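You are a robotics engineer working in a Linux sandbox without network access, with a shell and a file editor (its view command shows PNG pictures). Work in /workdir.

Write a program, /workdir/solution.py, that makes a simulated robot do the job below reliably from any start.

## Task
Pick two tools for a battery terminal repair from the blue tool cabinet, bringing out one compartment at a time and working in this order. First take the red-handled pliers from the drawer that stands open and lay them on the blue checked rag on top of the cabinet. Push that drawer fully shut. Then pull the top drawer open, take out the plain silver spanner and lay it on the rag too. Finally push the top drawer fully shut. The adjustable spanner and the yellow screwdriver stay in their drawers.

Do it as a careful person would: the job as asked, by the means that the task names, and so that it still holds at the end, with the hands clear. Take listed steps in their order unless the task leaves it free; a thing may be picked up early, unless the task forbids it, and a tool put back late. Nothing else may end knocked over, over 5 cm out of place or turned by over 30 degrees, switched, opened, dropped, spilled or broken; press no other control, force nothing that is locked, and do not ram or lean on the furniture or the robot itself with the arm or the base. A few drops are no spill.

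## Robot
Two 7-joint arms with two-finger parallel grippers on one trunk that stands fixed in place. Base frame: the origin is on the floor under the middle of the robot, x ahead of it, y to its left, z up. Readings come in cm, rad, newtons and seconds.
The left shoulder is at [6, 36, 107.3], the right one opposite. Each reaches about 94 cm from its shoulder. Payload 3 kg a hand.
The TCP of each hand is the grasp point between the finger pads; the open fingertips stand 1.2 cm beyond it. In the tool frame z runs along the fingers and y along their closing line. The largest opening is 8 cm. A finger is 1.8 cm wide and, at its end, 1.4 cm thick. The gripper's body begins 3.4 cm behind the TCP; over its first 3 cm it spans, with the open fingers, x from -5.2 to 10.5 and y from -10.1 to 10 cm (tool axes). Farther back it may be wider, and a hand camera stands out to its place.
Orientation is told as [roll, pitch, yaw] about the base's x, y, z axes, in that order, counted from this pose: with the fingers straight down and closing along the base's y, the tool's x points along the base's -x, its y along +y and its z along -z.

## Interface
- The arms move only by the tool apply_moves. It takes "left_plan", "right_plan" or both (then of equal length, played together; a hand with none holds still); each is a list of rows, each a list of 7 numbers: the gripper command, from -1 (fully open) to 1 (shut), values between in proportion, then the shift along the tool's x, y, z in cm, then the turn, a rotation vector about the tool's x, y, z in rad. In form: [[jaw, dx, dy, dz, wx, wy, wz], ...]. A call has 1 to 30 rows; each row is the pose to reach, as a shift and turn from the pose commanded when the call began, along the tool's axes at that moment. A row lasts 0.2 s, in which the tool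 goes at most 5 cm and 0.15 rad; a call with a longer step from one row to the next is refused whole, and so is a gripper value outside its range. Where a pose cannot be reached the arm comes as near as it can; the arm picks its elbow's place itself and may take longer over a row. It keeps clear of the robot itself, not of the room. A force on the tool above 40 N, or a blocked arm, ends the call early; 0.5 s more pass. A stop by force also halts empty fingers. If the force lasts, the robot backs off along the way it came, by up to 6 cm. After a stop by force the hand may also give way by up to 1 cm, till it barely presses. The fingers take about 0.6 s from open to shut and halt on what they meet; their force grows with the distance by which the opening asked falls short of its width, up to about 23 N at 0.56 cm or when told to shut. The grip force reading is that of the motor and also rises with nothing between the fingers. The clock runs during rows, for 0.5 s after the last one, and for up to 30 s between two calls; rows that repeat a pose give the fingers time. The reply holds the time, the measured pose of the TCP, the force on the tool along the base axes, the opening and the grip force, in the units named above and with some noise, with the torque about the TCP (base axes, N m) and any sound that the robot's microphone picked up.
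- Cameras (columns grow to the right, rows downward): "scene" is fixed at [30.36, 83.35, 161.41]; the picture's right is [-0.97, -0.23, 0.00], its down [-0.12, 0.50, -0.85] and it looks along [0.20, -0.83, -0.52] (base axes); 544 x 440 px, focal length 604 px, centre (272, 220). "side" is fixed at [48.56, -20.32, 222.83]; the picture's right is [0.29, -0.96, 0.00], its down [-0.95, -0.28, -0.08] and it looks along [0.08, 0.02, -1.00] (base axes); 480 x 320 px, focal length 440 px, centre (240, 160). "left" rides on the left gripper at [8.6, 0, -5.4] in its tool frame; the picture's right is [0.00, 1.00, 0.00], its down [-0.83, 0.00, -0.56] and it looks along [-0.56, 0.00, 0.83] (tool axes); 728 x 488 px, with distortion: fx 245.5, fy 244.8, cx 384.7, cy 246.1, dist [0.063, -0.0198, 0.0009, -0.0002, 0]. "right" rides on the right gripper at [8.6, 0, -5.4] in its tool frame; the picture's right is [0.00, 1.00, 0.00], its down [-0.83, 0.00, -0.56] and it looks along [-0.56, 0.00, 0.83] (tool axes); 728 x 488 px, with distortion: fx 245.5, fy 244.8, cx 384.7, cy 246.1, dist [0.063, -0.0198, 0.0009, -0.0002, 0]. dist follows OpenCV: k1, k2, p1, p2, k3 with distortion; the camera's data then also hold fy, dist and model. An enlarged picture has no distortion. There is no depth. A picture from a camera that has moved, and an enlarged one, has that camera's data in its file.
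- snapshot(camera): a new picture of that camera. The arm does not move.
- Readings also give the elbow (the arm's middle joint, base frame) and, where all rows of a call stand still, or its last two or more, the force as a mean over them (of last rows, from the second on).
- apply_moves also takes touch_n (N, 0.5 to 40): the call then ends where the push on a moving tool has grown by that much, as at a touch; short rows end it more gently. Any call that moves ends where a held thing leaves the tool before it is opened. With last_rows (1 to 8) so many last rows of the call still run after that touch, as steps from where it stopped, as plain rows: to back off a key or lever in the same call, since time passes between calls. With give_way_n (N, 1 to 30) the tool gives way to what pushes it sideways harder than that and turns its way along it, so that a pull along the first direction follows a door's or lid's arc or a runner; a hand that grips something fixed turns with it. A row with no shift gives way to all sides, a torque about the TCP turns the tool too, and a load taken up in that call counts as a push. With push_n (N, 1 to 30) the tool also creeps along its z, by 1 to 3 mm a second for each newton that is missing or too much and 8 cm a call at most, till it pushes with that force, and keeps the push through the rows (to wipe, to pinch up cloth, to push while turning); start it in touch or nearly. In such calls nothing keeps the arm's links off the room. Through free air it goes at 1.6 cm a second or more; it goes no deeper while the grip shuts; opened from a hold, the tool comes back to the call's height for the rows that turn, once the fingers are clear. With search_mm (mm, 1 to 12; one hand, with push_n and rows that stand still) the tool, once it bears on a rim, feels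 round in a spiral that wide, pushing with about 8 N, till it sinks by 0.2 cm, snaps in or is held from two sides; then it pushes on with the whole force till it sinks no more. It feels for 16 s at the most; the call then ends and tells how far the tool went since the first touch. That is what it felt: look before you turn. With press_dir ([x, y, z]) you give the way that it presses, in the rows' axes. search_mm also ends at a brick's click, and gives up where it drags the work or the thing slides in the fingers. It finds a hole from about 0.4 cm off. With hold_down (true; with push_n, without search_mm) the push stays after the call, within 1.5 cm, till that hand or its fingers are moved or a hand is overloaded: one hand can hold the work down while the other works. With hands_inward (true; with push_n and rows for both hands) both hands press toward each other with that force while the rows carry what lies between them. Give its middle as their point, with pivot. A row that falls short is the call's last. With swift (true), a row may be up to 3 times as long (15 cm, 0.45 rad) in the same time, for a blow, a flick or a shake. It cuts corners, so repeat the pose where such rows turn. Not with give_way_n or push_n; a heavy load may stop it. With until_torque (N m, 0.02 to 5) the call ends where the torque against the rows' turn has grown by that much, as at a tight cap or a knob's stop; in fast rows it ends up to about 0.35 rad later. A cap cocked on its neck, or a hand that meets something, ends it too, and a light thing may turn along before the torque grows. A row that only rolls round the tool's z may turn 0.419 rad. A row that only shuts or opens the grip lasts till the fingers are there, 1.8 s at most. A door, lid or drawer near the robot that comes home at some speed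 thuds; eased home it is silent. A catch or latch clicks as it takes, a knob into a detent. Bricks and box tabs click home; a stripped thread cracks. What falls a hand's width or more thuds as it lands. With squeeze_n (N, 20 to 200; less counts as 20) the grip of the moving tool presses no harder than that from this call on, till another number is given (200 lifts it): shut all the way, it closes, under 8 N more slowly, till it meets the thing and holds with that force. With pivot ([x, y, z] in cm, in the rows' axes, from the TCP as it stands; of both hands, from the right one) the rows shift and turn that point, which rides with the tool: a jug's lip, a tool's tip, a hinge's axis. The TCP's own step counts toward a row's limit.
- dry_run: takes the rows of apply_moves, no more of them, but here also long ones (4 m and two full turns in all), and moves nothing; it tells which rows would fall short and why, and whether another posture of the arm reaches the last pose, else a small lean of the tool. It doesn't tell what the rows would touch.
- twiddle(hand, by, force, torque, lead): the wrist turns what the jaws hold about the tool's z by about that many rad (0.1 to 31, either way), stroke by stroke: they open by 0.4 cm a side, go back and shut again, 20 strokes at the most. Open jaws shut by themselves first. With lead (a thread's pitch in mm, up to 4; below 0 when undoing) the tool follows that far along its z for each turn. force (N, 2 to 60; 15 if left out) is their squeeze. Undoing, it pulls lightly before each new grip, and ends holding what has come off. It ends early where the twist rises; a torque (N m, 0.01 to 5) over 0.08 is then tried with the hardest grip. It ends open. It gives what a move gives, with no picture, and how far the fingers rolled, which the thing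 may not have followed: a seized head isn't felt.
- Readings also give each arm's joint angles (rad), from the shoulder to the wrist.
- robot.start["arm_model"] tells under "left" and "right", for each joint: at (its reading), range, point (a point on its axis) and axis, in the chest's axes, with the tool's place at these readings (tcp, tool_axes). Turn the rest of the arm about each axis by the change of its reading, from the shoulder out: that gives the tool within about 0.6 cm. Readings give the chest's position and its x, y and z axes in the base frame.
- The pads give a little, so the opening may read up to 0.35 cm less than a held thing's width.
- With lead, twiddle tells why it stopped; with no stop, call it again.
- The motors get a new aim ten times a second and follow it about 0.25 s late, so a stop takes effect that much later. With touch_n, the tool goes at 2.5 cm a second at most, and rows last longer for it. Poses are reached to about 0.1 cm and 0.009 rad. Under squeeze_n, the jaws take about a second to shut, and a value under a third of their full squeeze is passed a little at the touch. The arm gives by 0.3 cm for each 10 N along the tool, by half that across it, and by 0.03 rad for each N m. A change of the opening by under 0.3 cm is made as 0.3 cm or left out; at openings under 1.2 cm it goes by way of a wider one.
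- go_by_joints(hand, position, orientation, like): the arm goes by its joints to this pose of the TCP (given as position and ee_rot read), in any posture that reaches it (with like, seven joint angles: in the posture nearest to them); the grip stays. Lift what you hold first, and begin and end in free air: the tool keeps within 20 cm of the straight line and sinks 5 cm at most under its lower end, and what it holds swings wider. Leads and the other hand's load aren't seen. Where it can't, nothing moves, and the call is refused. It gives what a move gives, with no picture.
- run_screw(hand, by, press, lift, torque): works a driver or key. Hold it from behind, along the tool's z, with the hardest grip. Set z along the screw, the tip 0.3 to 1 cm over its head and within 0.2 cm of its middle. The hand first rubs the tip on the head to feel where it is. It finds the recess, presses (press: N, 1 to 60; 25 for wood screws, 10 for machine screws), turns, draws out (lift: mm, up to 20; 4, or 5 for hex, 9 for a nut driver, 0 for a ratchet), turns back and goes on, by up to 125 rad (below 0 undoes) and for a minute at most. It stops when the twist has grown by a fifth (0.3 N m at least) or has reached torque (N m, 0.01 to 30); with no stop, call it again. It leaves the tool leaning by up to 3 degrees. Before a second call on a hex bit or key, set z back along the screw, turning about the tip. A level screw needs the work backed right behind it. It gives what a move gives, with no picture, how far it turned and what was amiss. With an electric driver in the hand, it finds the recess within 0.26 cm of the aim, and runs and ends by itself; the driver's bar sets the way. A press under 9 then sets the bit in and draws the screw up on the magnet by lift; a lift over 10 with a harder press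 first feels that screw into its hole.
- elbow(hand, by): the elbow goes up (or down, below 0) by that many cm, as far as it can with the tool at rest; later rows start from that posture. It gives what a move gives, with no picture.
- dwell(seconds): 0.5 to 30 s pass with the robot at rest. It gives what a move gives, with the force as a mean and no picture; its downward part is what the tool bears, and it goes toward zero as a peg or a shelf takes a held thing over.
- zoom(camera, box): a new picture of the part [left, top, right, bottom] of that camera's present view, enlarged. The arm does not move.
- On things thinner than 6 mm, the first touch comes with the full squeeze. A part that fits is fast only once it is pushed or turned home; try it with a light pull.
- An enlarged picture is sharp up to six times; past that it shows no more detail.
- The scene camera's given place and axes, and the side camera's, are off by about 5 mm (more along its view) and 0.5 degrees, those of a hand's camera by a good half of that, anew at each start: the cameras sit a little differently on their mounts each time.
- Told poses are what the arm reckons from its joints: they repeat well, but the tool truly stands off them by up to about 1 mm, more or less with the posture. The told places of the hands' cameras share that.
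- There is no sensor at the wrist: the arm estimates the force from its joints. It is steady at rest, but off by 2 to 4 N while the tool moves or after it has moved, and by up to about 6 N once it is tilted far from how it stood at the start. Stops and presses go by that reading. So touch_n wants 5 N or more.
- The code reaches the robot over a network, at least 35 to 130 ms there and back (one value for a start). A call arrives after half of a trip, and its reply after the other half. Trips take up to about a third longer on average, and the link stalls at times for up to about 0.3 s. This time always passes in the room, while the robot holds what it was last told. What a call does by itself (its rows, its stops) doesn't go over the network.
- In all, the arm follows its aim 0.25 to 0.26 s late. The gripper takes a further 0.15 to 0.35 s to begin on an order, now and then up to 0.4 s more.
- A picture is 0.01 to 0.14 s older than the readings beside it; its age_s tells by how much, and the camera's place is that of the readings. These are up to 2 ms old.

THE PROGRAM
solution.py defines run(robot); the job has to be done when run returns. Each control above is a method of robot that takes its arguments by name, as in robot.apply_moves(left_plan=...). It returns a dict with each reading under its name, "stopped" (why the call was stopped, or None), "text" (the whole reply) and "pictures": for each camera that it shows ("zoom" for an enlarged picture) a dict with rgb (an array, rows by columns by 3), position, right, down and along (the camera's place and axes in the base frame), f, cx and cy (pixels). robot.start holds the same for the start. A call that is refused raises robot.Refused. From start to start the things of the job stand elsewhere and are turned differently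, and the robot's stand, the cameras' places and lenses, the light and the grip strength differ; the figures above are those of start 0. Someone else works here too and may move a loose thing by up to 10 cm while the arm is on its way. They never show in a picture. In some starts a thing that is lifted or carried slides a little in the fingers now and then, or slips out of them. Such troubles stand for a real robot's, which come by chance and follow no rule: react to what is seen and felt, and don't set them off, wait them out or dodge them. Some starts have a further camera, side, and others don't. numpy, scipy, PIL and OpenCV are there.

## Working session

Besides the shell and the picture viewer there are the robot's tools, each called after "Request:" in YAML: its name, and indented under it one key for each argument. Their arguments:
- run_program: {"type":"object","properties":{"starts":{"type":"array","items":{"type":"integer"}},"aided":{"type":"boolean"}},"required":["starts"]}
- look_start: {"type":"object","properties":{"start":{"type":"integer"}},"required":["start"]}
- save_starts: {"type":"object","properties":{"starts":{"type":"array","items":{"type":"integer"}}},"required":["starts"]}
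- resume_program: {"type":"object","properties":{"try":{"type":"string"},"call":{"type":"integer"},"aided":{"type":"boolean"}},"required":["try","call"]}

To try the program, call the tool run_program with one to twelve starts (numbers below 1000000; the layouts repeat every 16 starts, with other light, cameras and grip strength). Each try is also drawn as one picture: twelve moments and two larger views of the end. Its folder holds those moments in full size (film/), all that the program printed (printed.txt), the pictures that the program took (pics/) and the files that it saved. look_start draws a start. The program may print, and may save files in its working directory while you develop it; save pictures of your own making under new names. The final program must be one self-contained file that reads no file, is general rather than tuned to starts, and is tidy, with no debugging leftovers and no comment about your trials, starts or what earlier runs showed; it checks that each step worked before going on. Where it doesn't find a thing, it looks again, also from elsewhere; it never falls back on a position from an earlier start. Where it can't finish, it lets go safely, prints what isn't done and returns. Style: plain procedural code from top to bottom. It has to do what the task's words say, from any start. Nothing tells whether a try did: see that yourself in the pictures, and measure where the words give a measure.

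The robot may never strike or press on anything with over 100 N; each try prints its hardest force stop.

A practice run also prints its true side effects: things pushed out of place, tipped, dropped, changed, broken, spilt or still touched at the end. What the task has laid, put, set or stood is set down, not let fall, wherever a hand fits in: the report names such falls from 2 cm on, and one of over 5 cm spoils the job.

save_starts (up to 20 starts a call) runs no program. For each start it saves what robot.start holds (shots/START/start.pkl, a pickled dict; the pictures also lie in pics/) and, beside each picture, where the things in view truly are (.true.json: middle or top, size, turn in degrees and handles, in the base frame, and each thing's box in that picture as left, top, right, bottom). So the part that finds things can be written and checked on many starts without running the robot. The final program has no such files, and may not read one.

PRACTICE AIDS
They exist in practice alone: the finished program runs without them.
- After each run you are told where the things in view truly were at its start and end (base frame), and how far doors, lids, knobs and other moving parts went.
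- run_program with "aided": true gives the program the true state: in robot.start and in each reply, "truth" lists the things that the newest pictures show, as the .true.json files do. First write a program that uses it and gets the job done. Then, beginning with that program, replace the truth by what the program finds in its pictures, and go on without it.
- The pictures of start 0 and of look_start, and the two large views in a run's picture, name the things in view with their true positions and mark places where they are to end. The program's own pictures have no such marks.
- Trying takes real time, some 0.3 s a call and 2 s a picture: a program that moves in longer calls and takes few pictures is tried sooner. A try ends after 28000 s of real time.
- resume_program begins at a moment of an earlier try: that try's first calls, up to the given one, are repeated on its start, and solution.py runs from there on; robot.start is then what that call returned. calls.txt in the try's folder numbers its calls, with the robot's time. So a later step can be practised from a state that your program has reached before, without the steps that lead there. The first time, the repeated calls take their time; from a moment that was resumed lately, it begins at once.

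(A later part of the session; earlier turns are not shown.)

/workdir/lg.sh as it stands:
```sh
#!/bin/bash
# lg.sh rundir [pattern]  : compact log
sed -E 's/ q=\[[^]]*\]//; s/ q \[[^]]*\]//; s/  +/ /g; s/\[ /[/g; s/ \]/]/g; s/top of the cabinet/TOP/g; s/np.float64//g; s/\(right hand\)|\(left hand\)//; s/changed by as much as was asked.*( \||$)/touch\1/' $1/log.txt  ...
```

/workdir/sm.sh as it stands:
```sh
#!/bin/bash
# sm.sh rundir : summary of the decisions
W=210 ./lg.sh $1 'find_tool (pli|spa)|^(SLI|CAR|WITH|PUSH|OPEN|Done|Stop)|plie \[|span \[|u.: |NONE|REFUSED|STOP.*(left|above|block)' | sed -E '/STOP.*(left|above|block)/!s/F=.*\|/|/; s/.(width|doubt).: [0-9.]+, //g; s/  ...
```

```bash
cd /workdir && cat src/5_job.py
```

```text
# ---------------------------------------------------------------- the steps of the job

def find_cabinet(job):
    """Fits the cabinet's frame, to new pictures from higher up if the first ones do not serve."""
    pictures = job["now"]["pictures"]
    for _ in range(3):
        if fit_cabinet(job, pictures):
            views = [make_view(job, camera, picture) for camera, picture in pictures.items()]
            note_drawer(job, views, 1)
            find_rag(job, views)
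            return
        for job["hand"] in HANDS:
            nudge(job, (0, 0, 4), 2.0)
        pictures = {camera: job["robot"].snapshot(camera=camera)["pictures"][camera] for camera in pictures}
    raise RuntimeError("the cabinet was not found")


def note_drawer(job, views, drawer):
    """Notes how far a drawer stands out. Tells whether its handle was seen."""
    out = measure_drawer(job, views, drawer)
    if out is not None:
        job["opened"][drawer] = out if out > 1.5 else 0.0
    return out is not None


def look(job, where, again):
    """A view into a drawer or onto the top, from another side each time that it is asked again."""
    if where == TOP:
        target, slant = np.array([22, 0, RAG_Z]), 0.45
    else:
        target, slant = np.array([-11, 0, FLOOR_Z[where]]), 0.3
    side = (0, 0.9, -0.9)[again % 3]
    choice = choose(job, look_options(target + (0, 8 * side, 0), slant, side), FULL_WIDTH)
    if choice is None:
        raise RuntimeError("the hand's camera cannot be brought over the cabinet")
    travel(job, job["hand"], choice["posture"])
    set_jaws(job, FULL_WIDTH)
    return take_view(job, job["hand"])


def look_at_drawer(job, drawer):
    """How far a drawer stands out now."""
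    for again in range(3):
        if note_drawer(job, [look(job, 0, again)], drawer):
            return job["opened"][drawer]
    raise RuntimeError(f"the {DRAWER_NAME[drawer]}'s handle was not found")


def search(job, name, places):
    """Looks for a tool in these places in turn, from several sides. Gives where it lies, and its place."""
    for again, where in product(range(3), places):
        view = look(job, where, again)
        if where == TOP:
            find_rag(job, [view])
        else:
            note_drawer(job, [view], where)
        for beside in [STAYS_IN[where]] if where != TOP else [tool for tool in job["laid"] if tool != name]:
            place, fit = find_tool(job, view, beside, where)
            if fit > GOOD_FIT:
                job["lying"][beside] = (where, place)
        place, fit = find_tool(job, view, name, where)
        if fit > GOOD_FIT:
            return where, place
    raise RuntimeError(f"the {name} could not be found")


def push_drawer(job, drawer, target):
    """Moves a drawer with the shut fingertips. Tells whether it came to the target, by their place;
    None if the arm has no way to do it."""
    now, then = list(job["opened"]), list(job["opened"])
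    then[drawer] = target
    choice = choose(job, push_options(job, drawer, target), 0, [now] * 3 + [then] * 3)
    if choice is None:
        return None
    job["lying"].pop(STAYS_IN[drawer], None)
    above, near, start, end, off, gone = choice["way"]
    travel(job, job["hand"], choice["posture"])
    set_jaws(job, 0)
    way = np.sign(now[drawer] - target)
    almost = steps_between(start, end, 0.5, 1)[-5:][0]
    arrived = glide(job, [near], touch_n=10) and glide(job, [start], 0.5) and glide(job, [almost], 1.0)
    if arrived and target > 0:
        arrived = glide(job, [end], 0.3, touch_n=25)
    elif arrived:
        clicked = False
        for force in (12, 22, 32):
            glide(job, [shifted(end, (1.5, 0, 0))], 0.15, touch_n=force)
            arrived = hand_pose(job, job["hand"])[0, 3] > end[0, 3] - SHUT_WITHIN
            clicked = clicked or "click" in job["now"]["text"]
            if arrived and clicked:
                break
    short = end[0, 3] - hand_pose(job, job["hand"])[0, 3]
    job["opened"][drawer] = target if arrived else max(target + short, 0)
    here = hand_pose(job, job["hand"])
    glide(job, [shifted(here, (-4 * way, 0, 0)), shifted(here, gone[:, 3] - end[:, 3])])
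    return arrived


def shut_drawer(job, drawer):
    for _ in range(4):
        if push_drawer(job, drawer, 0.0) and look_at_drawer(job, drawer) == 0:
            return
    raise RuntimeError(f"the {DRAWER_NAME[drawer]} does not shut")


def open_top_drawer(job):
    """Pinches the handle, with the lower finger behind its lip, and draws the drawer out."""
    for _ in range(4):
        now = list(job["opened"])
        for target in WIDE_OPEN - np.array([0, 1, 3, 6, 9]):
            choice = choose(job, pull_options(job, target), 7, [now] * 2 + [[target, now[1]]] * 3)
            if choice is not None:
                break
        else:
            raise RuntimeError("the top drawer's handle is out of reach")
        start = choice["way"][1]
        travel(job, job["hand"], choice["posture"])
        set_jaws(job, 7)
        glide(job, [shifted(start, (-4, 0, 0))])
        if not glide(job, [start], 0.3, touch_n=8):
            nudge(job, (-0.3, 0, 0), 0.3)
        set_jaws(job, 0, give_way_n=4)
        if holds(job):
            if nudge(job, (-2.5, 0, 0), 0.25, give_way_n=8):
                nudge(job, (2.5 + now[0] - target, 0, 0), 1.0, give_way_n=8)
            job["opened"][0] += start[0, 3] - hand_pose(job, job["hand"])[0, 3]
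        set_jaws(job, 7, give_way_n=4)
        here = hand_pose(job, job["hand"])
        glide(job, [shifted(here, (-5, 0, 0)), shifted(here, (-5, 0, 10))], 1.0)
        if look_at_drawer(job, 0) > target - 3:
            return
    raise RuntimeError("the top drawer does not open")


def reach_down(job, name, where, place, choice):
    """Brings the open fingers down beside a tool, and looks twice on the way whether it still lies there.
    Gives the stations of the way; None if the tool has moved or the fingers have landed on something."""
    travel(job, job["hand"], choice["posture"])
    set_jaws(job, choice["opening"])
    for key, pace, leeway in (("ready", 2.0, (2.2, 2.2)), ("near", 0.5, (4, 1.8))):
        if not glide(job, [choice["plan"](place)[key]], pace, touch_n=10):
            return None
        now, fit = find_tool(job, take_view(job, job["hand"]), name, where)
        if name == "spanner" and abs(wrap(now[2] - place[2])) > np.pi / 2:
            now[2] += np.pi
        if np.any(abs((outline(name, now) - outline(name, place)) @ yawed(place[2])[:2, :2]) > leeway):
            job["sighted"] = (where, now) if fit > GOOD_FIT + 0.2 else None
            return None
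        place = now if key == "ready" else place
    way = choice["plan"](place)
    glide(job, [shifted(way["grasp"], (0, 0, -0.5))], 0.15, touch_n=6)
    if hand_pose(job, job["hand"])[2, 3] > way["grasp"][2, 3] + 0.45:
        return None
    nudge(job, (0, 0, 0.25 if where == TOP else 0.1), 0.3)
    return way


def slide(job, way, hold):
    """Slides the tool at the fingers along its drawer's floor, pinched if the hold has a width."""
    if hold["width"]:
        set_jaws(job, 0)
        nudge(job, (0, 0, 0.2), 0.3)
    nudge(job, way["moved"][:, 3] - way["grasp"][:, 3], 0.5, touch_n=12)
    set_jaws(job, FULL_WIDTH)
    nudge(job, (0, 0, 3.5), 1.0)


def set_down(job, level):
    """Lowers what is held till it rests, near this height of the TCP, and lets go of it."""
    for force in (6, 10, 14):
        here = hand_pose(job, job["hand"])
        glide(job, [shifted(here, (0, 0, level - 1.0 - here[2, 3]))], 0.2, touch_n=force)
        if hand_pose(job, job["hand"])[2, 3] < level + 0.7:
            break
    nudge(job, (0, 0, 0.1), 0.3)
    set_jaws(job, job["now"][job["hand"] + "_width"] + 1.6)


def carry(job, way, hold):
    """Grips the tool at the fingers, carries it to its place and sets it down; if the way is barred,
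    puts it back. Tells whether it got there."""
    set_jaws(job, 0)
    if abs(job["now"][job["hand"] + "_width"] - hold["width"]) > 1.0:
        set_jaws(job, min(hold["width"] + 3, FULL_WIDTH))
        return False
    route = [way[key] for key in ("lifted", "clear", "high", "turned", "over")]
    for k, target in enumerate(route):
        if not glide(job, [target], 1.5 if k else 0.6) or not holds(job):
            set_jaws(job, 0)
            if holds(job):
                glide(job, route[:max(k, 1)][::-1], 1.0)
                set_down(job, way["grasp"][2, 3])
            return False
    set_down(job, way["laid"][2, 3])
    return glide(job, [way["off"], way["gone"]], 1.0)


def lay_on_rag(job, name, places):
    """Brings a tool from where it is found onto the rag, till it is seen to lie there. A tool that
    cannot be taken near its balance point is first given room: the drawer is widened, or the tool slid.
    The more often it fails, the more the choice of the next way is left to chance."""
    misses = 0
    for _ in range(14):
        where, place = job.pop("sighted", None) or search(job, name, places)
        job["lying"].pop(name, None)
        if where == TOP and on_rag(job, outline(name, place)).min() > -2:
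            job["lying"][name] = (TOP, place)
            return
        choice = choose(job, carry_options(job, name, where, place), TOOLS[name]["opening"], chance=0.4 * misses)
        if where != TOP and (choice is None or choice["hold"]["doubt"] > 1):
            if job["opened"][where] < WIDE_OPEN - 2 and push_drawer(job, where, WIDE_OPEN) is not None:
                continue
            choice = choose(job, slide_options(job, name, where, place), FULL_WIDTH, chance=0.4 * misses) or choice
        if choice is None:
            continue
        way = reach_down(job, name, where, place, choice)
        if way is not None and "moved" in way:
            slide(job, way, choice["hold"])
        elif way is not None and carry(job, way, choice["hold"]):
            places = sorted(places, key=lambda spot: spot != TOP)
            continue
        else:
            misses += 1
        withdraw(job)
    raise RuntimeError(f"the {name} could not be laid on the rag")


def let_go(job):
    """Sets down whatever is still held, opens the fingers and takes the hand clear."""
    here = hand_pose(job, job["hand"])
    if holds(job) and here[2, 2] < -0.5:
        glide(job, [shifted(here, (0, 0, FLOOR_Z[1] - here[2, 3]))], 0.4, touch_n=8)
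    set_jaws(job, min(job["now"][job["hand"] + "_width"] + 4, 7))
    withdraw(job)


def run(robot):
    start = robot.start
    job = dict(robot=robot, now=start, model=start["arm_model"], chest=np.array(start["chest position"]),
               dice=np.random.default_rng(0), hand=HANDS[0], jaw=-1.0, opened=[0.0, 0.0], rag=None, lying={}, laid=[])
    to_do = ["lay the pliers on the rag", "shut their drawer", "open the top drawer",
             "lay the spanner on the rag", "shut the top drawer", "check the tools on the rag"]
    try:
        find_cabinet(job)
        job["hand"] = min(HANDS, key=lambda hand: np.linalg.norm(shoulder(job, hand)[:2] - (BACK_X / 2, 0)))
        park(job, other(job["hand"]))
        for again in range(3):
            if job["rag"] is None:
                find_rag(job, [look(job, TOP, again)])
        if job["rag"] is None:
            raise RuntimeError("the rag was not found")

        lay_on_rag(job, "pliers", [1, TOP])
        job["laid"].append("pliers")
        to_do.pop(0)
        shut_drawer(job, 1)
        to_do.pop(0)
        open_top_drawer(job)
        to_do.pop(0)
        lay_on_rag(job, "spanner", [0, TOP])
        job["laid"].append("spanner")
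        to_do.pop(0)
        shut_drawer(job, 0)
        to_do.pop(0)
        for name in job["laid"]:
            lay_on_rag(job, name, [TOP])
        print("Done: the pliers and the spanner lie on the rag and both drawers are shut.")
    except (RuntimeError, robot.Refused) as trouble:
        print(f"Stopped, since {trouble}. Not done: {'; '.join(to_do)}.")
        try:
            let_go(job)
        except robot.Refused as refusal:
            print(f"The hand could not be taken clear: {refusal}")
```

```bash
cd /workdir && ls runs/008_start3 runs/008_start3/pics | head -30; for k in 3 30; do echo == $k; ./sm.sh runs/008_start$k | cut -c1-230 | head -90; done
```

```text
runs/008_start3:
calls.txt
film
film.png
log.txt
pics
printed.txt
solution.py

runs/008_start3/pics:
000_left.json
000_left.png
000_right.json
000_right.png
000_scene.json
000_scene.png
000_side.json
000_side.png
005_right.json
005_right.png
013_right.json
013_right.png
016_right.json
016_right.png
032_right.json
032_right.png
039_right.json
039_right.png
042_right.json
042_right.png
== 3
 #1 go t=5 p=[-28.56 54.74 124.37] | plie [-4.84 5.58 73.7] y-29 t1; sec=30.00; top=0.00
 pliers in 1: [-4.79 6.4] y-28 fit 0.87 
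 choose cost 1.2/3.2 {'u': -1.8, 'v': 0.0, 'facing': 0.0, 'tilt': 0.58, 'spin': 3.14} goal [25.18 -9.29 0.05]
 pliers in 1: [-4.54 6.4] y-29 fit 0.92 
 pliers in 1: [-4.54 6.4] y-30 fit 0.76 
CARRY []
 #18 ap16 t=51 p=[-12.6 7.38 101.55] F=[-1. -1. 1.] w=0.00 ['heard: thud'] STOP row 16 : the held thing left the tool; the commanded pose is no | plie [-11.34 6.9 73.7] y-16 t1
WITHDRAW []
 pliers in 1: [-11.46 7.65] y-16 fit 0.91 
 choose cost 1.4/3.0 {'u': 0.3, 'v': 0.0, 'facing': 0.0, 'tilt': 0.58, 'spin': 3.14} goal [22.88 -9.41 0.05]
 pliers in 1: [-11.21 7.65] y-17 fit 0.93 
 pliers in 1: [-10.96 7.65] y-17 fit 0.63 
CARRY []
 #37 ap16 t=96 p=[-10.99 7.58 83.71] F=[1. -0. -1.] w=3.21 STOP row 3 : the held thing left the tool; the commanded pose is now | plie [-11.84 5.21 73.7] y-14 t1
WITHDRAW []
 pliers in 1: [-11.92 5.9] y-14 fit 0.92 
 choose cost 1.5/3.1 {'u': 0.3, 'v': 0.0, 'facing': 0.0, 'tilt': 0.58, 'spin': 3.14} goal [22.88 -9.41 0.05]
 pliers in 1: [-11.92 6.15] y-13 fit 0.93 
 pliers in 1: [-11.92 6.15] y-14 fit 0.63 
CARRY []
 #54 ap5 t=146 p=[-11.61 6.11 76.85] F=[-1. -0. 0.] w=0.00 STOP row 5 : the held thing left the tool; the commanded pose is now | plie [-11.74 5.31 73.7] y-16 t1
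WITHDRAW []
 pliers in 1: [-11.68 6.15] y-16 fit 0.90 
 choose cost 1.5/3.1 {'u': 0.3, 'v': 0.0, 'facing': 0.0, 'tilt': 0.58, 'spin': 3.14} goal [22.88 -9.41 0.05]
 pliers in 1: [-11.68 6.15] y-17 fit 0.93 
 pliers in 1: [-11.43 6.15] y-17 fit 0.64 
CARRY []
 #73 ap16 t=204 p=[-11.49 6.14 101.03] F=[1. 3. -2.] w=1.94 ['heard: thud'] STOP row 15 : the held thing left the tool; the commanded pose is no | plie [-11.95 2.01 74.2] y24 t163; sec=30.00
 #74 ap6 t=206 p=[-11.49 6.13 101.02] | plie [-11.76 1.71 73.7] y29 t179
WITHDRAW []
 pliers in 1: [-11.46 1.15] y29 fit 0.93 
 choose cost 5.0/8.4 {'u': -6.5, 'v': 0.0, 'facing': 0.0, 'tilt': 0.2, 'spin': 3.14} goal [22.96 -10.91 0.05]
PUSH_DRAWER [1, 37.1]
 #86 ap7 t=234 p=[-29.11 -3.99 81.72] | plie [-16.66 1.72 73.7] y29 t179; sec=34.89
 #87 ap8 t=236 p=[-31.08 -4. 81.74] | plie [-18.66 1.73 73.7] y29 t179; sec=36.85
 pliers in 1: [-18.19 1.15] y30 fit 0.93 
 choose cost 4.8/6.4 {'u': 4.8, 'v': 0.0, 'facing': 3.14, 'tilt': 0.35, 'spin': 3.14} goal [22.96 -10.91 0.05]
 choose cost 0.9/1.3 {'u': 4.8, 'v': 0.0, 'facing': 0.0, 'tilt': 0.0, 'spin': 0.0} goal (3, 3)
 pliers in 1: [-17.94 1.15] y29 fit 0.77 
 pliers in 1: [-17.94 1.15] y29 fit 0.68 
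SLIDE []
 #100 ap6 t=274 p=[-13.75 3.45 74.23] | plie [-18.66 1.73 73.7] y28 t179
 #102 ap9 t=277 p=[-10.79 6.48 74.34] | plie [-15.65 4.72 73.7] y28 t179
 #103 ap6 t=280 p=[-10.75 6.45 74.4] | plie [-15.55 4.72 73.7] y28 t179
WITHDRAW []
 pliers in 1: [-15.23 3.9] y28 fit 0.93 
 choose cost 1.3/4.4 {'u': 0.3, 'v': 0.0, 'facing': 3.14, 'tilt': 0.47, 'spin': 3.14} goal [22.88 -9.41 0.05]
 pliers in 1: [-15.23 4.15] y28 fit 0.93 
 pliers in 1: [-15.23 3.9] y28 fit 0.78 
CARRY []
 #117 ap6 t=327 p=[-14.94 4.32 74.48] | plie [-15.55 4.82 73.7] y28 t179
 #118 ap5 t=329 p=[-14.93 4.32 76.85] F=[0. -1. -1.] w=3.88 STOP row 5 : the held thing left the tool; the commanded pose is now | plie [-15.55 4.72 73.7] y29 t179
WITHDRAW []
 pliers in 1: [-15.05 4.15] y29 fit 0.93 
 choose cost 1.3/4.4 {'u': 0.3, 'v': 0.0, 'facing': 3.14, 'tilt': 0.47, 'spin': 3.14} goal [22.88 -9.41 0.05]
 pliers in 1: [-15.05 4.15] y29 fit 0.91 
 pliers in 1: [-15.3 3.9] y29 fit 0.81 
CARRY []
 #133 ap5 t=379 p=[-14.81 4.31 76.85] | plie [-15.55 4.72 76.] y29 t179
 #134 ap4 t=380 p=[-16.74 4.27 79.51] | plie [-17.55 4.63 78.7] y29 t179
 #135 ap16 t=384 p=[-16.7 4.21 101.6] F=[-1. 1. 0.] w=3.84 ['heard: thud'] STOP row 16 : the held thing left the tool; the commanded pose is no | plie [-14.46 0.02 75.8] y38 t52
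 #136 ap6 t=385 p=[-16.68 4.22 101.57] | plie [-13.27 -1.29 74.1] y40 t11
WITHDRAW []
 pliers in 1: [-13.74 -0.85] y40 fit 0.78 
 choose cost 1.8/5.2 {'u': 0.3, 'v': 0.0, 'facing': 3.14, 'tilt': 0.47, 'spin': 3.14} goal [22.88 -9.41 0.05]
 pliers in 1: [-13.74 -0.85] y40 fit 0.77 
 pliers in 1: [-13.74 -0.85] y41 fit 0.64 
CARRY []
 #149 ap6 t=422 p=[-13.51 -0.71 74.48] | plie [-13.17 -1.39 74.2] y40 t11
 #150 ap5 t=424 p=[-13.48 -0.67 76.86] | plie [-13.17 -1.39 76.5] y40 t11
 #151 ap4 t=426 p=[-15.47 -0.65 79.45] | plie [-15.17 -1.38 79.1] y40 t11
 #152 ap16 t=429 p=[-15.49 -0.68 101.62] | plie [-15.17 -1.38 101.3] y40 t11
 #153 ap26 t=435 p=[-15.49 -0.7 101.49] | plie [-15.36 0.02 101.2] y-177 t12
 #154 ap28 t=441 p=[22.55 -9.49 101.44] | plie [22.71 -8.71 101.1] y-177 t11
 #156 ap1 t=447 p=[22.58 -9.5 97.94] | plie [22.71 -8.71 97.6] y-177 t11
 pliersT 0.87 ;PUSH_DRAWER [1, 0.0]
OPEN_TOP_DRAWER []
 #191 snapshot {'camera': 'right'} | span [-6.5 -10.41 84.1] y151 t1
 spanner in 0: [-6.35 -10.35] y151 fit 0.73 
 choose cost 1.7/3.5 {'u': 2.5, 'v': 0.0, 'facing': 3.14, 'tilt': 0.58, 'spin': 3.14} goal [22.41 -0.43 0.05]
 spanner in 0: [-6.1 -10.6] y150 fit 0.82 
 spanner in 0: [-6.35 -10.35] y150 fit 0.56 
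CARRY []
 #212 ap9 t=575 p=[-9.42 -9.24 101.53] F=[-1. -0. -1.] w=0.00 ['heard: thud'] STOP row 9 : the held thing left the tool; the commanded pose is now | span [-11.7 -10.09 84.1] y-170 t1
WITHDRAW []
 spanner in 0: [-11.6 -9.85] y-171 fit 0.85 
 choose cost 1.9/5.8 {'u': 2.5, 'v': 0.0, 'facing': 3.14, 'tilt': 0.47, 'spin': 3.14} goal [22.41 -0.43 0.05]
 spanner in 0: [-11.6 -9.85] y-171 fit 0.86 
 spanner in 0: [-10.35 -9.6] y10 fit 0.44 
CARRY []
== 30
 #1 go t=4 p=[-47.27 -23.97 124.5] | plie [-17.33 6.7 73.7] y59 t1; sec=30.00; top=0.00
 pliers in 1: [-17.92 6.9] y59 fit 0.92 
 choose cost 3.3/7.0 {'u': 4.8, 'v': 0.0, 'facing': 3.14, 'tilt': 0.18, 'spin': 0.0} goal [25.16 0.19 0.05]
PUSH_DRAWER [1, 37.1]
 #16 ap7 t=37 p=[-28.76 -4.89 81.71] | plie [-22.28 6.71 73.7] y59 t1; sec=34.97
 #17 ap8 t=39 p=[-30.07 -4.88 81.71] | plie [-23.55 6.71 73.7] y59 t1; sec=36.26
 pliers in 1: [-24.25 6.65] y59 fit 0.73 
 choose cost 3.0/6.7 {'u': 4.8, 'v': 0.0, 'facing': 3.14, 'tilt': 0.0, 'spin': 0.0} goal [25.16 0.19 0.05]
 choose cost 0.9/2.6 {'u': 4.8, 'v': 0.0, 'facing': 3.14, 'tilt': 0.0, 'spin': 0.0} goal (6, 3)
 pliers in 1: [-24. 6.9] y59 fit 0.92 
 pliers in 1: [-24. 6.9] y59 fit 0.90 
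SLIDE []
WITHDRAW []
 pliers in 1: [-18. 9.65] y59 fit 0.90 
 choose cost 0.3/2.4 {'u': -1.8, 'v': 0.0, 'facing': 0.0, 'tilt': 0.0, 'spin': 3.14} goal [25.16 0.19 0.05]
 pliers in 1: [-17.75 9.9] y59 fit 0.91 
 pliers in 1: [-17.75 9.9] y59 fit 0.87 
CARRY []
 #51 ap16 t=136 p=[-18.74 8.31 89.34] F=[-0. -1. 0.] w=0.00 ['heard: thud'] STOP row 7 : the held thing left the tool; the commanded pose is now | plie [-19.3 12.92 74.2] y91 t3
WITHDRAW []
 pliers in 1: [-20.75 12.65] y85 s0.12 fit 0.53 
 choose cost 0.3/3.5 {'u': -1.8, 'v': 0.0, 'facing': 0.0, 'tilt': 0.0, 'spin': 3.14} goal [25.16 0.19 0.05]
 pliers in 1: [-20.5 13.15] y84 s0.12 fit 0.83 
 pliers in 1: [-20.5 12.9] y85 s0.12 fit 0.74 
CARRY []
 #68 ap16 t=184 p=[-20.75 11.37 87.86] F=[0. -1. 0.] w=0.00 ['heard: thud'] STOP row 6 : the held thing left the tool; the commanded pose is now | plie [-23.04 13.99 73.7] y108 t1; sec=36.22
WITHDRAW []
 pliers in 1: [-23.25 13.15] y105 fit 0.38 
 choose cost 3.0/7.2 {'u': -4.0, 'v': 0.0, 'facing': 0.0, 'tilt': 0.35, 'spin': 3.14} goal [25.24 -1.3 0.05]
 choose cost 1.9/2.8 {'u': -4.0, 'v': -0.5, 'facing': 0.0, 'tilt': 0.58, 'spin': 3.14} goal (6, 0)
 pliers in 1: [-23.5 13.9] y108 fit 0.92 
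 pliers in 1: [-23.5 13.9] y109 fit 0.90 
SLIDE []
WITHDRAW []
 pliers in 1: [-17.76 14.4] y114 fit 0.93 
 choose cost 0.9/3.9 {'u': -1.8, 'v': 0.0, 'facing': 0.0, 'tilt': 0.2, 'spin': 3.14} goal [25.16 0.19 0.05]
 pliers in 1: [-17.26 14.4] y114 fit 0.94 
 pliers in 1: [-17.26 14.4] y114 fit 0.91 
CARRY []
 #103 ap5 t=290 p=[-16.52 12.73 76.62] F=[-0. -1. 0.] w=0.00 STOP row 5 : the held thing left the tool; the commanded pose is now | plie [-16.39 14.12 73.7] y117 t1
WITHDRAW []
 pliers in 1: [-17.24 13.9] y116 fit 0.92 
 choose cost 0.8/3.5 {'u': 0.3, 'v': 0.0, 'facing': 3.14, 'tilt': 0.0, 'spin': 0.0} goal [22.78 1.57 0.05]
 pliers in 1: [-16.99 13.9] y117 fit 0.93 
 pliers in 1: [-16.99 13.9] y117 fit 0.91 
CARRY []
 #120 ap5 t=343 p=[-17.14 14.1 76.56] F=[-1. 0. -0.] w=3.81 STOP row 5 : the held thing left the tool; the commanded pose is now | plie [-16.47 14.19 73.7] y117 t1
WITHDRAW []
 pliers in 1: [-17.33 14.15] y116 fit 0.92 
 choose cost 1.0/3.6 {'u': 0.3, 'v': 0.0, 'facing': 3.14, 'tilt': 0.0, 'spin': 0.0} goal [25. 3.19 0.05]
 pliers in 1: [-17.08 14.15] y117 fit 0.92 
 pliers in 1: [-16.83 13.9] y116 fit 0.90 
CARRY []
 pliersT 0.92 ;PUSH_DRAWER [1, 0.0]
OPEN_TOP_DRAWER []
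 #178 snapshot {'camera': 'left'} | span [-22.09 -12.46 84.1] y-200 t1
 spanner in 0: [-21.77 -12.85] y160 fit 0.37 
 choose cost 0.5/2.0 {'u': 0.3, 'v': 0.0, 'facing': 3.14, 'tilt': 0.2, 'spin': 3.14} goal [25.05 -6.8 0.05]
 spanner in 0: [-21.52 -12.85] y159 fit 0.78 
 spanner in 0: [-21.77 -12.6] y-22 fit 0.53 
CARRY []
 pliersT 0.91 ; spannerT 0.81 ;PUSH_DRAWER [0, 0.0]
 spannerT 0.81 ; pliersT 0.91 ; pliersT 0.90 ; spannerT 0.82 ;Done: the pliers and the spanner lie on the rag and both drawers are shut.
```

```bash
cd /workdir && head -c 1500 runs/008_start3/calls.txt; echo; cat runs/008_start3/printed.txt | head -30; W=250 ./lg.sh runs/008_start3 | sed -n 1,75p
```

```text
1 4.8 s go_by_joints
2 7.8 s go_by_joints
3 9.5 s apply_moves
4 9.6 s snapshot
5 15.8 s go_by_joints
6 17.4 s go_by_joints
7 19.0 s go_by_joints
8 20.8 s apply_moves
9 29.6 s apply_moves
10 29.6 s snapshot
11 34.6 s apply_moves
12 34.6 s snapshot
13 40.6 s apply_moves
14 41.3 s apply_moves
15 43.5 s apply_moves
16 45.1 s apply_moves
17 46.8 s apply_moves
18 50.6 s apply_moves
19 52.4 s apply_moves
20 55.1 s apply_moves
21 57.1 s go_by_joints
22 58.6 s go_by_joints
23 61.0 s apply_moves
24 61.0 s snapshot
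25 66.5 s go_by_joints
26 67.9 s go_by_joints
27 69.7 s apply_moves
28 78.5 s apply_moves
29 78.5 s snapshot
30 83.5 s apply_moves
31 83.6 s snapshot
32 89.7 s apply_moves
33 90.5 s apply_moves
34 92.6 s apply_moves
35 94.2 s apply_moves
36 95.4 s apply_moves
37 96.4 s apply_moves
38 98.1 s apply_moves
39 107.2 s apply_moves
40 109.3 s go_by_joints
41 110.8 s go_by_joints
42 113.3 s apply_moves
43 113.4 s snapshot
44 118.6 s go_by_joints
45 120.0 s go_by_joints
46 121.8 s apply_moves
47 130.6 s apply_moves
48 130.7 s snapshot
49 135.4 s apply_moves
50 135.5 s snapshot
51 141.7 s apply_moves
52 142.4 s apply_moves
53 144.6 s apply_moves
54 146.5 s apply_moves
55 148.2 s apply_moves
56 160.2 s apply_moves
57 162.4 s go_by_joints
58 163.8 s go_by_joints
59 166.2 s apply_moves
60 166.2 s snapshot
61 171.9 s go_by_joints
62 173.3 s go_by_joints
63 175.1 s apply_moves
64 183.8 s apply_moves
65 183.9 s snapshot
66 188.7 s apply_moves
67 188.8 s snapshot
68 194.9 s apply_moves
69 195
Done: the pliers and the spanner lie on the rag and both drawers are shut.
FIND_CABINET []
 fit_cabinet (np.True_, array([69.46, -7.97, 0.]), (0.20093628230661612)) (1.6s)
 measure_drawer (1, 29.9) (0.1s)
 find_rag (True, array([24.92, -4.3 , 0.05])) (0.1s)
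PARK ['left']
 #1 go t=5 p=[-28.56 54.74 124.37] F=[1. -1. -1.] w=8.00 dq=0.01 | plie [-4.84 5.58 73.7] y-29 t1; sec=30.00; top=0.00
LAY_ON_RAG ['pliers', [1, 'TOP']]
LOOK [1, 0]
 choose cost 0.0/0.2 {} goal at [-14.6 -0. 98.68] z [-0.29 -0. -0.96] (0.1s)
 #2 go t=8 p=[-14.58 -0.01 98.7] F=[-3. -1. -1.] w=8.00 dq=0.04 
 #3 ap6 t=10 p=[-14.58 -0.01 98.7] F=[-3. -1. -1.] w=8.00 
 #4 snapshot {'camera': 'right'}
 measure_drawer (1, 29.89) (0.0s)
 find_tool adjustable spanner in 1: [-8.29 -13.85] y-87 s0.00 fit 0.83 (0.4s)
 find_tool pliers in 1: [-4.79 6.4] y-28 s0.00 fit 0.87 (1.6s)
 choose cost 1.2/3.2 {'u': -1.8, 'v': 0.0, 'width': 5.1, 'doubt': 0.3, 'facing': 0.0, 'tilt': 0.58, 'spin': 3.14} goal [25.18 -9.29 0.05] at [-9.28 8.79 101.87] z [0.48 -0.26 -0.84] (1.1s)
REACH_DOWN ['pliers', 1]
 #5 go t=16 p=[-12.4 0.98 98.57] F=[-1. -1. -0.] w=8.00 dq=0.02 
 #6 go t=17 p=[-10.33 4. 99.85] F=[-2. -2. 1.] w=8.00 dq=0.05 
 #7 go t=19 p=[-9.25 8.8 101.9] F=[-1. -1. 1.] w=8.00 dq=0.02 
 #8 ap6 t=21 p=[-9.25 8.76 101.89] F=[-2. -0. 0.] w=8.00 
 #9 ap12 t=30 p=[-9.32 8.78 81.85] F=[-2. -3. 2.] w=8.00 {'touch_n': 10} 
 #10 snapshot {'camera': 'right'}
 find_tool pliers in 1: [-4.54 6.4] y-29 s0.00 fit 0.92 (1.6s)
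 #11 ap14 t=35 p=[-6.16 7.18 76.85] F=[-2. 1. -0.] w=8.00 {'touch_n': 10} 
 #12 snapshot {'camera': 'right'}
 find_tool pliers in 1: [-4.54 6.4] y-30 s0.00 fit 0.76 (1.6s)
 #13 ap20 t=41 p=[-6.01 7.32 74.4] F=[1. -3. 1.] w=8.00 {'touch_n': 6} STOP row 19 : touch
 #14 ap1 t=41 p=[-6. 7.31 74.49] F=[-0. -1. -0.] w=8.00 
CARRY []
 #15 ap6 t=44 p=[-6.03 7.32 74.48] F=[-2. -0. -0.] w=5.19 | plie [-4.74 5.68 73.7] y-29 t1
 #16 ap5 t=45 p=[-6.11 7.28 76.81] F=[-1. 0. -2.] w=5.19 | plie [-4.84 5.68 76.] y-29 t1
 #17 ap6 t=47 p=[-12.74 7.22 79.55] F=[-0. -1. -1.] w=5.19 | plie [-11.44 5.61 78.7] y-29 t1
 #18 ap16 t=51 p=[-12.6 7.38 101.55] F=[-1. -1. 1.] w=0.00 ['heard: thud'] STOP row 16 : the held thing left the tool; the commanded pose is no | plie [-11.34 6.9 73.7] y-16 t1
 #19 ap6 t=52 p=[-12.61 7.39 101.53] F=[-1. -1. 1.] w=0.00 
WITHDRAW []
 #20 ap6 t=55 p=[-14.49 8.46 104.91] F=[-0. -2. 1.] w=0.00 {'touch_n': 15} 
LOOK [1, 0]
 choose cost 0.0/0.4 {} goal at [-22.55 -0. 96.22] z [0.78 0. -0.62] (0.1s)
 #21 go t=57 p=[-15.62 4.28 102.27] F=[0. 1. -0.] w=0.00 dq=0.04 
 #22 go t=59 p=[-22.57 -0.06 96.2] F=[-1. 1. -2.] w=0.00 dq=0.06 
 #23 ap6 t=61 p=[-22.57 -0.05 96.18] F=[-1. 1. -2.] w=8.00 
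 #24 snapshot {'camera': 'right'}
 measure_drawer (1, 30.06) (0.0s)
 find_tool adjustable spanner in 1: [-8.71 -13.85] y-88 s0.00 fit 0.82 (0.4s)
 find_tool pliers in 1: [-11.46 7.65] y-16 s0.00 fit 0.91 (1.7s)
 choose cost 1.4/3.0 {'u': 0.3, 'v': 0.0, 'width': 4.7, 'doubt': 0.0, 'facing': 0.0, 'tilt': 0.58, 'spin': 3.14} goal [22.88 -9.41 0.05] at [-14.33 8.47 101.87] z [0.53 -0.15 -0.84] (1.2s)
REACH_DOWN ['pliers', 1]
 #25 go t=66 p=[-17.03 4.32 99.88] F=[-3. -0. -0.] w=8.00 dq=0.00 
 #26 go t=68 p=[-14.29 8.48 101.81] F=[0. -1. 0.] w=8.00 dq=0.03 
 #27 ap6 t=70 p=[-14.3 8.45 101.82] F=[-0. -0. 0.] w=8.00 
 #28 ap11 t=78 p=[-14.33 8.61 81.94] F=[-3. -1. 0.] w=8.00 {'touch_n': 10} 
 #29 snapshot {'camera': 'right'}
 find_tool pliers in 1: [-11.21 7.65] y-17 s0.00 fit 0.93 (1.7s)
 #30 ap14 t=84 p=[-10.92 7.48 76.83] F=[-2. 1. -1.] w=8.00 {'touch_n': 10} 
 #31 snapshot {'camera': 'right'}
 find_tool pliers in 1: [-10.96 7.65] y-17 s0.00 fit 0.63 (1.6s)
 #32 ap20 t=90 p=[-10.91 7.57 74.42] F=[-2. 0. 1.] w=8.00 {'touch_n': 6} STOP row 20 : touch
 #33 ap1 t=90 p=[-10.89 7.56 74.5] F=[-1. 1. 1.] w=8.00 
CARRY []
 #34 ap6 t=93 p=[-10.9 7.56 74.5] F=[-1. 1. 0.] w=4.79 
 #35 ap5 t=94 p=[-10.9 7.53 76.86] F=[-1. -1. -3.] w=4.79 | plie [-11.34 6.9 76.] y-16 t1
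 #36 ap3 t=95 p=[-11.01 7.59 79.53] F=[-0. -0. -2.] w=4.79 | plie [-11.44 6.91 78.7] y-16 t1
 #37 ap16 t=96 p=[-10.99 7.58 83.71] F=[1. -0. -1.] w=3.21 STOP row 3 : the held thing left the tool; the commanded pose is now | plie [-11.84 5.21 73.7] y-14 t1
 #38 ap6 t=98 p=[-11. 7.57 83.69] F=[-1. 1. -1.] w=0.00 
WITHDRAW []
 #39 ap12 t=107 p=[-13.25 8.24 103.92] F=[-0. -1. -1.] w=0.00 {'touch_n': 15} 
LOOK [1, 0]
 choose cost 0.0/0.3 {} goal at [-22.55 -0. 96.22] z [0.78 0. -0.62] (0.1s)
 #40 go t=109 p=[-16.2 4.23 100.99] F=[-1. 1. 2.] w=0.00 dq=0.04 
 #41 go t=111 p=[-22.51 -0.04 96.16] F=[-1. 0. -1.] w=0.00 dq=0.05 
 #42 ap6 t=113 p=[-22.53 -0.03 96.18] F=[-2. 1. -2.] w=8.00 
 #43 snapshot {'camera': 'right'}
 measure_drawer (1, 30.02) (0.0s)
 find_tool adjustable spanner in 1: [-8.67 -13.85] y-88 s0.00 fit 0.82 (0.4s)
```

```bash
cd /workdir && W=230 ./lg.sh runs/008_start30 | grep -n -B6 -A4 "above" | head -60; echo; for d in runs/008_*; do echo $d $(grep -h "'touch_n': 6" $d/log.txt | sed -E 's/.*p=\[ *[-0-9.]+ +[-0-9.]+ +([0-9.]+) *\] F=\[ *[-0-9.]+ +[-0-9.]+ +([-0-9.]+) *\].*/\1:\2/'); done
```

```text
runs/008_start1 74.39:2. 97.96:2. 85.24:0. 97.98:2.
runs/008_start10 74.4:1. 98.:-1. 85.24:1. 98.01:-1.
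runs/008_start11 74.26:1. 97.86:1. 85.1:1. 97.86:2.
runs/008_start12 74.23:-1. 97.87:-1. 85.06:-0. 85.09:1. 97.87:1.
runs/008_start2 74.32:4. 97.87:2. 85.15:0. 97.93:2.
runs/008_start3 74.4:1. 74.42:1. 74.39:2. 74.4:0. 74.11:1. 74.39:2. 74.37:2. 74.37:2. 97.93:-2. 85.23:1. 85.2:1. 97.97:1.
runs/008_start30 74.15:0. 74.13:0. 74.13:1. 74.37:-0. 74.27:-0. 74.13:2. 74.12:-1. 97.81:0. 85.07:2. 97.84:1.
runs/008_start5 74.36:1. 97.95:2. 85.19:1. 85.18:0. 97.99:1.
runs/008_start6 74.33:0. 74.32:2. 97.97:-0. 85.16:1. 85.15:1. 98.13:2.
runs/008_start7 74.37:1. 97.98:1. 85.23:-1. 85.22:2. 98.01:-0.
runs/008_start8 74.27:2. 97.84:1. 85.21:3. 97.97:2.
```

```bash
cd /workdir && for k in 5 6 11 12; do echo == $k; ./sm.sh runs/008_start$k | cut -c1-200 | head -50; done
```

```text
== 5
 #1 go t=4 p=[-27.6 54.26 124.39] | plie [-1.91 7.24 73.7] y-73 t1; sec=30.00; top=0.00
 pliers in 1: [-1.31 7.65] y-71 fit 0.68 
 choose NONE 
PUSH_DRAWER [1, 37.1]
 #10 ap7 t=26 p=[-29.06 3.97 81.7] | plie [-6.81 7.24 73.7] y-73 t1; sec=34.89
 #11 ap8 t=28 p=[-31.1 3.94 81.73] | plie [-8.81 7.24 73.7] y-73 t1; sec=36.94
 pliers in 1: [-8.03 7.65] y-71 fit 0.90 
 choose cost 1.2/2.9 {'u': -1.8, 'v': 0.0, 'facing': 0.0, 'tilt': 0.58, 'spin': 3.14} goal [25.18 -9.29 0.05]
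 pliers in 1: [-8.28 7.4] y-73 fit 0.94 
 pliers in 1: [-8.28 7.4] y-73 fit 0.76 
CARRY []
 pliersT 0.89 ;PUSH_DRAWER [1, 0.0]
OPEN_TOP_DRAWER []
 #67 snapshot {'camera': 'right'} | span [-4.51 -4.06 84.1] y1 t1
 spanner in 0: [-4.46 -3.85] y-179 fit 0.74 
 choose cost 1.4/5.3 {'u': 0.3, 'v': 0.0, 'facing': 3.14, 'tilt': 0.58, 'spin': 3.14} goal [22.41 -0.93 0.05]
 spanner in 0: [-4.96 -4.35] y0 fit 0.74 
 spanner in 0: [-4.96 -4.35] y1 fit 0.51 
CARRY []
 #88 ap5 t=219 p=[-5.25 -4.38 87.65] F=[0. 2. 1.] w=0.00 STOP row 5 : the held thing left the tool; the commanded pose is now
WITHDRAW []
 spanner in 0: [-4.71 -4.35] y-179 fit 0.62 
 choose cost 1.6/4.6 {'u': 0.3, 'v': 0.0, 'facing': 3.14, 'tilt': 0.58, 'spin': 3.14} goal [22.41 -0.93 0.05]
 spanner in 0: [-4.96 -4.35] y0 fit 0.73 
 spanner in 0: [-5.21 -4.6] y1 fit 0.50 
CARRY []
 pliersT 0.88 ; spannerT 0.76 ;PUSH_DRAWER [0, 0.0]
 spannerT 0.76 ; pliersT 0.88 ; pliersT 0.88 ; spannerT 0.76 ;Done: the pliers and the spanner lie on the rag and both drawers are shut.
== 6
 #1 go t=4 p=[-22.53 54.55 124.35] | plie [-11.46 17.94 73.7] y42 t1; sec=30.00; top=0.00
 pliers in 1: [-12.23 18.4] y43 fit 0.92 
 choose cost 0.5/2.1 {'u': 0.3, 'v': 0.0, 'facing': 0.0, 'tilt': 0.33, 'spin': 0.0} goal [25.18 -9.29 0.05]
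 pliers in 1: [-11.98 18.4] y42 fit 0.91 
 pliers in 1: [-11.73 18.65] y42 fit 0.83 
CARRY []
 #16 ap16 t=43 p=[-11.7 18.57 83.27] F=[2. -2. -1.] w=3.47 STOP row 3 : the held thing left the tool; the commanded pose is now | plie [-8.46 14.54 73.7] y49 t179
WITHDRAW []
 pliers in 1: [-7.99 13.9] y49 fit 0.89 
 choose cost 0.8/2.3 {'u': -1.8, 'v': 0.0, 'facing': 0.0, 'tilt': 0.33, 'spin': 0.0} goal [25.18 -9.29 0.05]
 pliers in 1: [-7.99 13.65] y49 fit 0.88 
 pliers in 1: [-7.74 13.9] y49 fit 0.82 
CARRY []
 #30 ap6 t=88 p=[-9.19 12.36 74.45] | plie [-8.36 14.44 73.7] y50 t179
 #31 ap5 t=90 p=[-9.12 12.25 76.75] | plie [-8.26 14.34 76.] y50 t179
 #32 ap4 t=91 p=[-11.19 12.38 79.44] | plie [-10.36 14.44 78.6] y50 t179
 #33 ap16 t=95 p=[-11.22 12.19 101.53] | plie [-10.36 14.34 100.8] y50 t179
 #34 ap10 t=98 p=[-11.12 12.38 101.49] | plie [-8.96 13.24 100.7] y4 t179
 #35 ap29 t=104 p=[23.3 -9.46 101.28] | plie [25.28 -8.71 100.3] y3 t177
 #38 ap6 t=111 p=[23.35 -9.45 98.] | plie [25.28 -8.71 97.1] y3 t180
 pliersT 0.91 ;PUSH_DRAWER [1, 0.0]
OPEN_TOP_DRAWER []
 #75 snapshot {'camera': 'right'} | span [-3.83 -4.75 84.1] y93 t1
 spanner in 0: [-4.09 -5.1] y93 fit 0.90 
 choose NONE 
 choose cost 5.2/5.7 {'u': 0.0, 'v': -2.1, 'facing': 4.71, 'tilt': 0.33, 'spin': 0.0} goal [-3.99 -0.21]
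 spanner in 0: [-4.09 -5.35] y93 fit 0.84 
 spanner in 0: [-4.34 -5.1] y94 fit 0.69 
SLIDE []
WITHDRAW []
 spanner in 0: [-7.63 -5.1] y94 fit 0.91 
 choose cost 0.9/3.1 {'u': 2.5, 'v': 0.0, 'facing': 3.14, 'tilt': 0.35, 'spin': 3.14} goal [25.21 0.19 0.05]
 spanner in 0: [-7.13 -5.1] y94 fit 0.79 
 spanner in 0: [-7.13 -5.1] y93 fit 0.72 
CARRY []
 #107 ap9 t=273 p=[-8.86 -2.71 101.5] | span [-8.83 -4.56 100.] y94 t4
 #108 ap17 t=277 p=[-8.88 -2.56 101.45] | span [-7.23 -2.66 99.8] y-177 t8
 #109 ap23 t=282 p=[22.69 0.12 101.56] | span [24.26 0.09 99.9] y-176 t7
 pliersT 0.92 ; spannerT 0.80 ;PUSH_DRAWER [0, 0.0]
 spannerT 0.80 ; pliersT 0.92 ; pliersT 0.92 ; spannerT 0.80 ;Done: the pliers and the spanner lie on the rag and both drawers are shut.
== 11
 #1 go t=5 p=[-20.5 59.63 124.36] | plie [-6.03 16.02 73.7] y150 t1; sec=30.00; top=0.00
 pliers in 1: [-6.63 15.4] y148 fit 0.72 
 choose cost 0.5/1.8 {'u': 0.3, 'v': 0.0, 'facing': 3.14, 'tilt': 0.18, 'spin': 0.0} goal [25.1 -7.8 0.05]
 pliers in 1: [-6.38 15.4] y150 fit 0.92 
 pliers in 1: [-14.38 13.65] y-148 fit 0.69 
WITHDRAW []
 choose cost 0.5/2.1 {'u': 0.3, 'v': 0.0, 'facing': 0.0, 'tilt': 0.2, 'spin': 3.14} goal [25.18 -9.29 0.05]
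 pliers in 1: [-14.38 13.4] y-148 fit 0.85 
 pliers in 1: [-14.38 13.4] y-148 fit 0.84 
CARRY []
 pliersT 0.92 ;PUSH_DRAWER [1, 0.0]
OPEN_TOP_DRAWER []
 #66 snapshot {'camera': 'right'} | span [-7.74 -7.68 84.1] y91 t1
 spanner in 0: [-7.73 -7.85] y91 fit 0.92 
 choose cost 0.7/3.2 {'u': 2.5, 'v': 0.0, 'facing': 3.14, 'tilt': 0.2, 'spin': 3.14} goal [25.21 -0.31 0.05]
 spanner in 0: [-7.73 -7.85] y91 fit 0.88 
 spanner in 0: [-7.73 -8.1] y90 fit 0.70 
CARRY []
 pliersT 0.92 ; spannerT 0.78 ;PUSH_DRAWER [0, 0.0]
 spannerT 0.78 ; pliersT 0.92 ; pliersT 0.92 ; spannerT 0.78 ;Done: the pliers and the spanner lie on the rag and both drawers are shut.
== 12
 #1 go t=4 p=[-8.81 42.59 123.17] | plie [-2.29 4.81 73.7] y15 t1; sec=30.00; top=0.00
 pliers in 1: [-2.84 5.15] y15 fit 0.88 
 choose cost 0.9/2.4 {'u': 0.3, 'v': 0.0, 'facing': 0.0, 'tilt': 0.33, 'spin': 0.0} goal [22.88 -9.41 0.05]
 pliers in 1: [-2.59 5.15] y15 fit 0.84 
 pliers in 1: [-9.34 5.65] y-28 fit 0.32 
WITHDRAW []
 pliers in 1: [-9.59 5.9] y-28 fit 0.73 
 choose cost 0.3/1.6 {'u': 0.3, 'v': 0.0, 'facing': 0.0, 'tilt': 0.18, 'spin': 0.0} goal [25.18 -9.29 0.05]
 pliers in 1: [-9.84 6.15] y-29 fit 0.67 
 pliers in 1: [-9.34 5.9] y-28 fit 0.61 
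CARRY []
 pliersT 0.90 ;PUSH_DRAWER [1, 0.0]
OPEN_TOP_DRAWER []
 #69 snapshot {'camera': 'right'} | span [-4.11 -15.69 84.1] y92 t1
 spanner in 0: [-4.34 -16.35] y93 fit 0.91 
 choose NONE 
 choose cost 3.0/3.9 {'u': 0.0, 'v': -2.1, 'facing': 4.71, 'tilt': 0.18, 'spin': 0.0} goal [-6.99 -0.37]
 spanner in 0: [-4.34 -16.35] y93 fit 0.77 
 spanner in 0: [-4.59 -16.35] y93 fit 0.80 
SLIDE []
WITHDRAW []
 spanner in 0: [-11.18 -16.35] y94 fit 0.90 
 choose cost 0.7/2.4 {'u': 2.5, 'v': 0.0, 'facing': 3.14, 'tilt': 0.2, 'spin': 3.14} goal [25.71 0.19 0.05]
 spanner in 0: [-10.43 -16.1] y94 fit 0.88 
 spanner in 0: [-10.43 -16.1] y94 fit 0.71 
CARRY []
 pliersT 0.90 ; spannerT 0.81 ;PUSH_DRAWER [0, 0.0]
 spannerT 0.81 ; pliersT 0.90 ; pliersT 0.90 ; spannerT 0.81 ;Done: the pliers and the spanner lie on the rag and both drawers are shut.
```

```bash
cd /workdir && grep -h -o "STOP.*" runs/008_*/log.txt | sed -E 's/row [0-9]+ //; s/\|.*//' | sort | uniq -c | sort -rn | head; W=230 ./lg.sh runs/008_start30 | grep -n -B4 -A3 "40 N\|exceed\|over " | head -40
```

```text
     42 STOP (right hand): changed by as much as was asked; the commanded pose no 
     32 STOP (right hand): changed by as much as was asked; the commanded pose no
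      7 STOP (left hand): changed by as much as was asked; the commanded pose now
      5 STOP (right hand): the held thing left the tool; the commanded pose is now 
      4 STOP (left hand): the held thing left the tool; the commanded pose is now  
      4 STOP (left hand): changed by as much as was asked; the commanded pose now 
      3 STOP (right hand): the held thing left the tool; the commanded pose is no 
      1 STOP (right hand): the held thing left the tool; the commanded pose is now
      1 STOP (right hand): changed by as much as was asked; the commanded pose now
      1 STOP (left hand): passed its limit at 40 N (the readings are from after t
168- find_tool pliers in 1: [-17.26 14.4] y114 s0.00 fit 0.94 (1.6s)
169- #98 ap13 t=278 p=[-16.52 12.69 76.65] F=[1. -1. 1.] w=8.01 {'touch_n': 10} 
170- #99 snapshot {'camera': 'left'}
171- find_tool pliers in 1: [-17.26 14.4] y114 s0.00 fit 0.91 (1.9s)
172: #100 ap20 t=284 p=[-16.55 12.74 74.27] F=[1. -1. -0.] w=8.01 {'touch_n': 6} STOP row 19 : passed its limit at 40 N (the readings are from after t
173- #101 ap1 t=285 p=[-16.51 12.72 74.38] F=[0. -1. -0.] w=8.01 
174-CARRY []
175- #102 ap6 t=287 p=[-16.52 12.72 74.37] F=[1. -1. 0.] w=5.21 | plie [-16.61 14.48 73.7] y115 t1
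```

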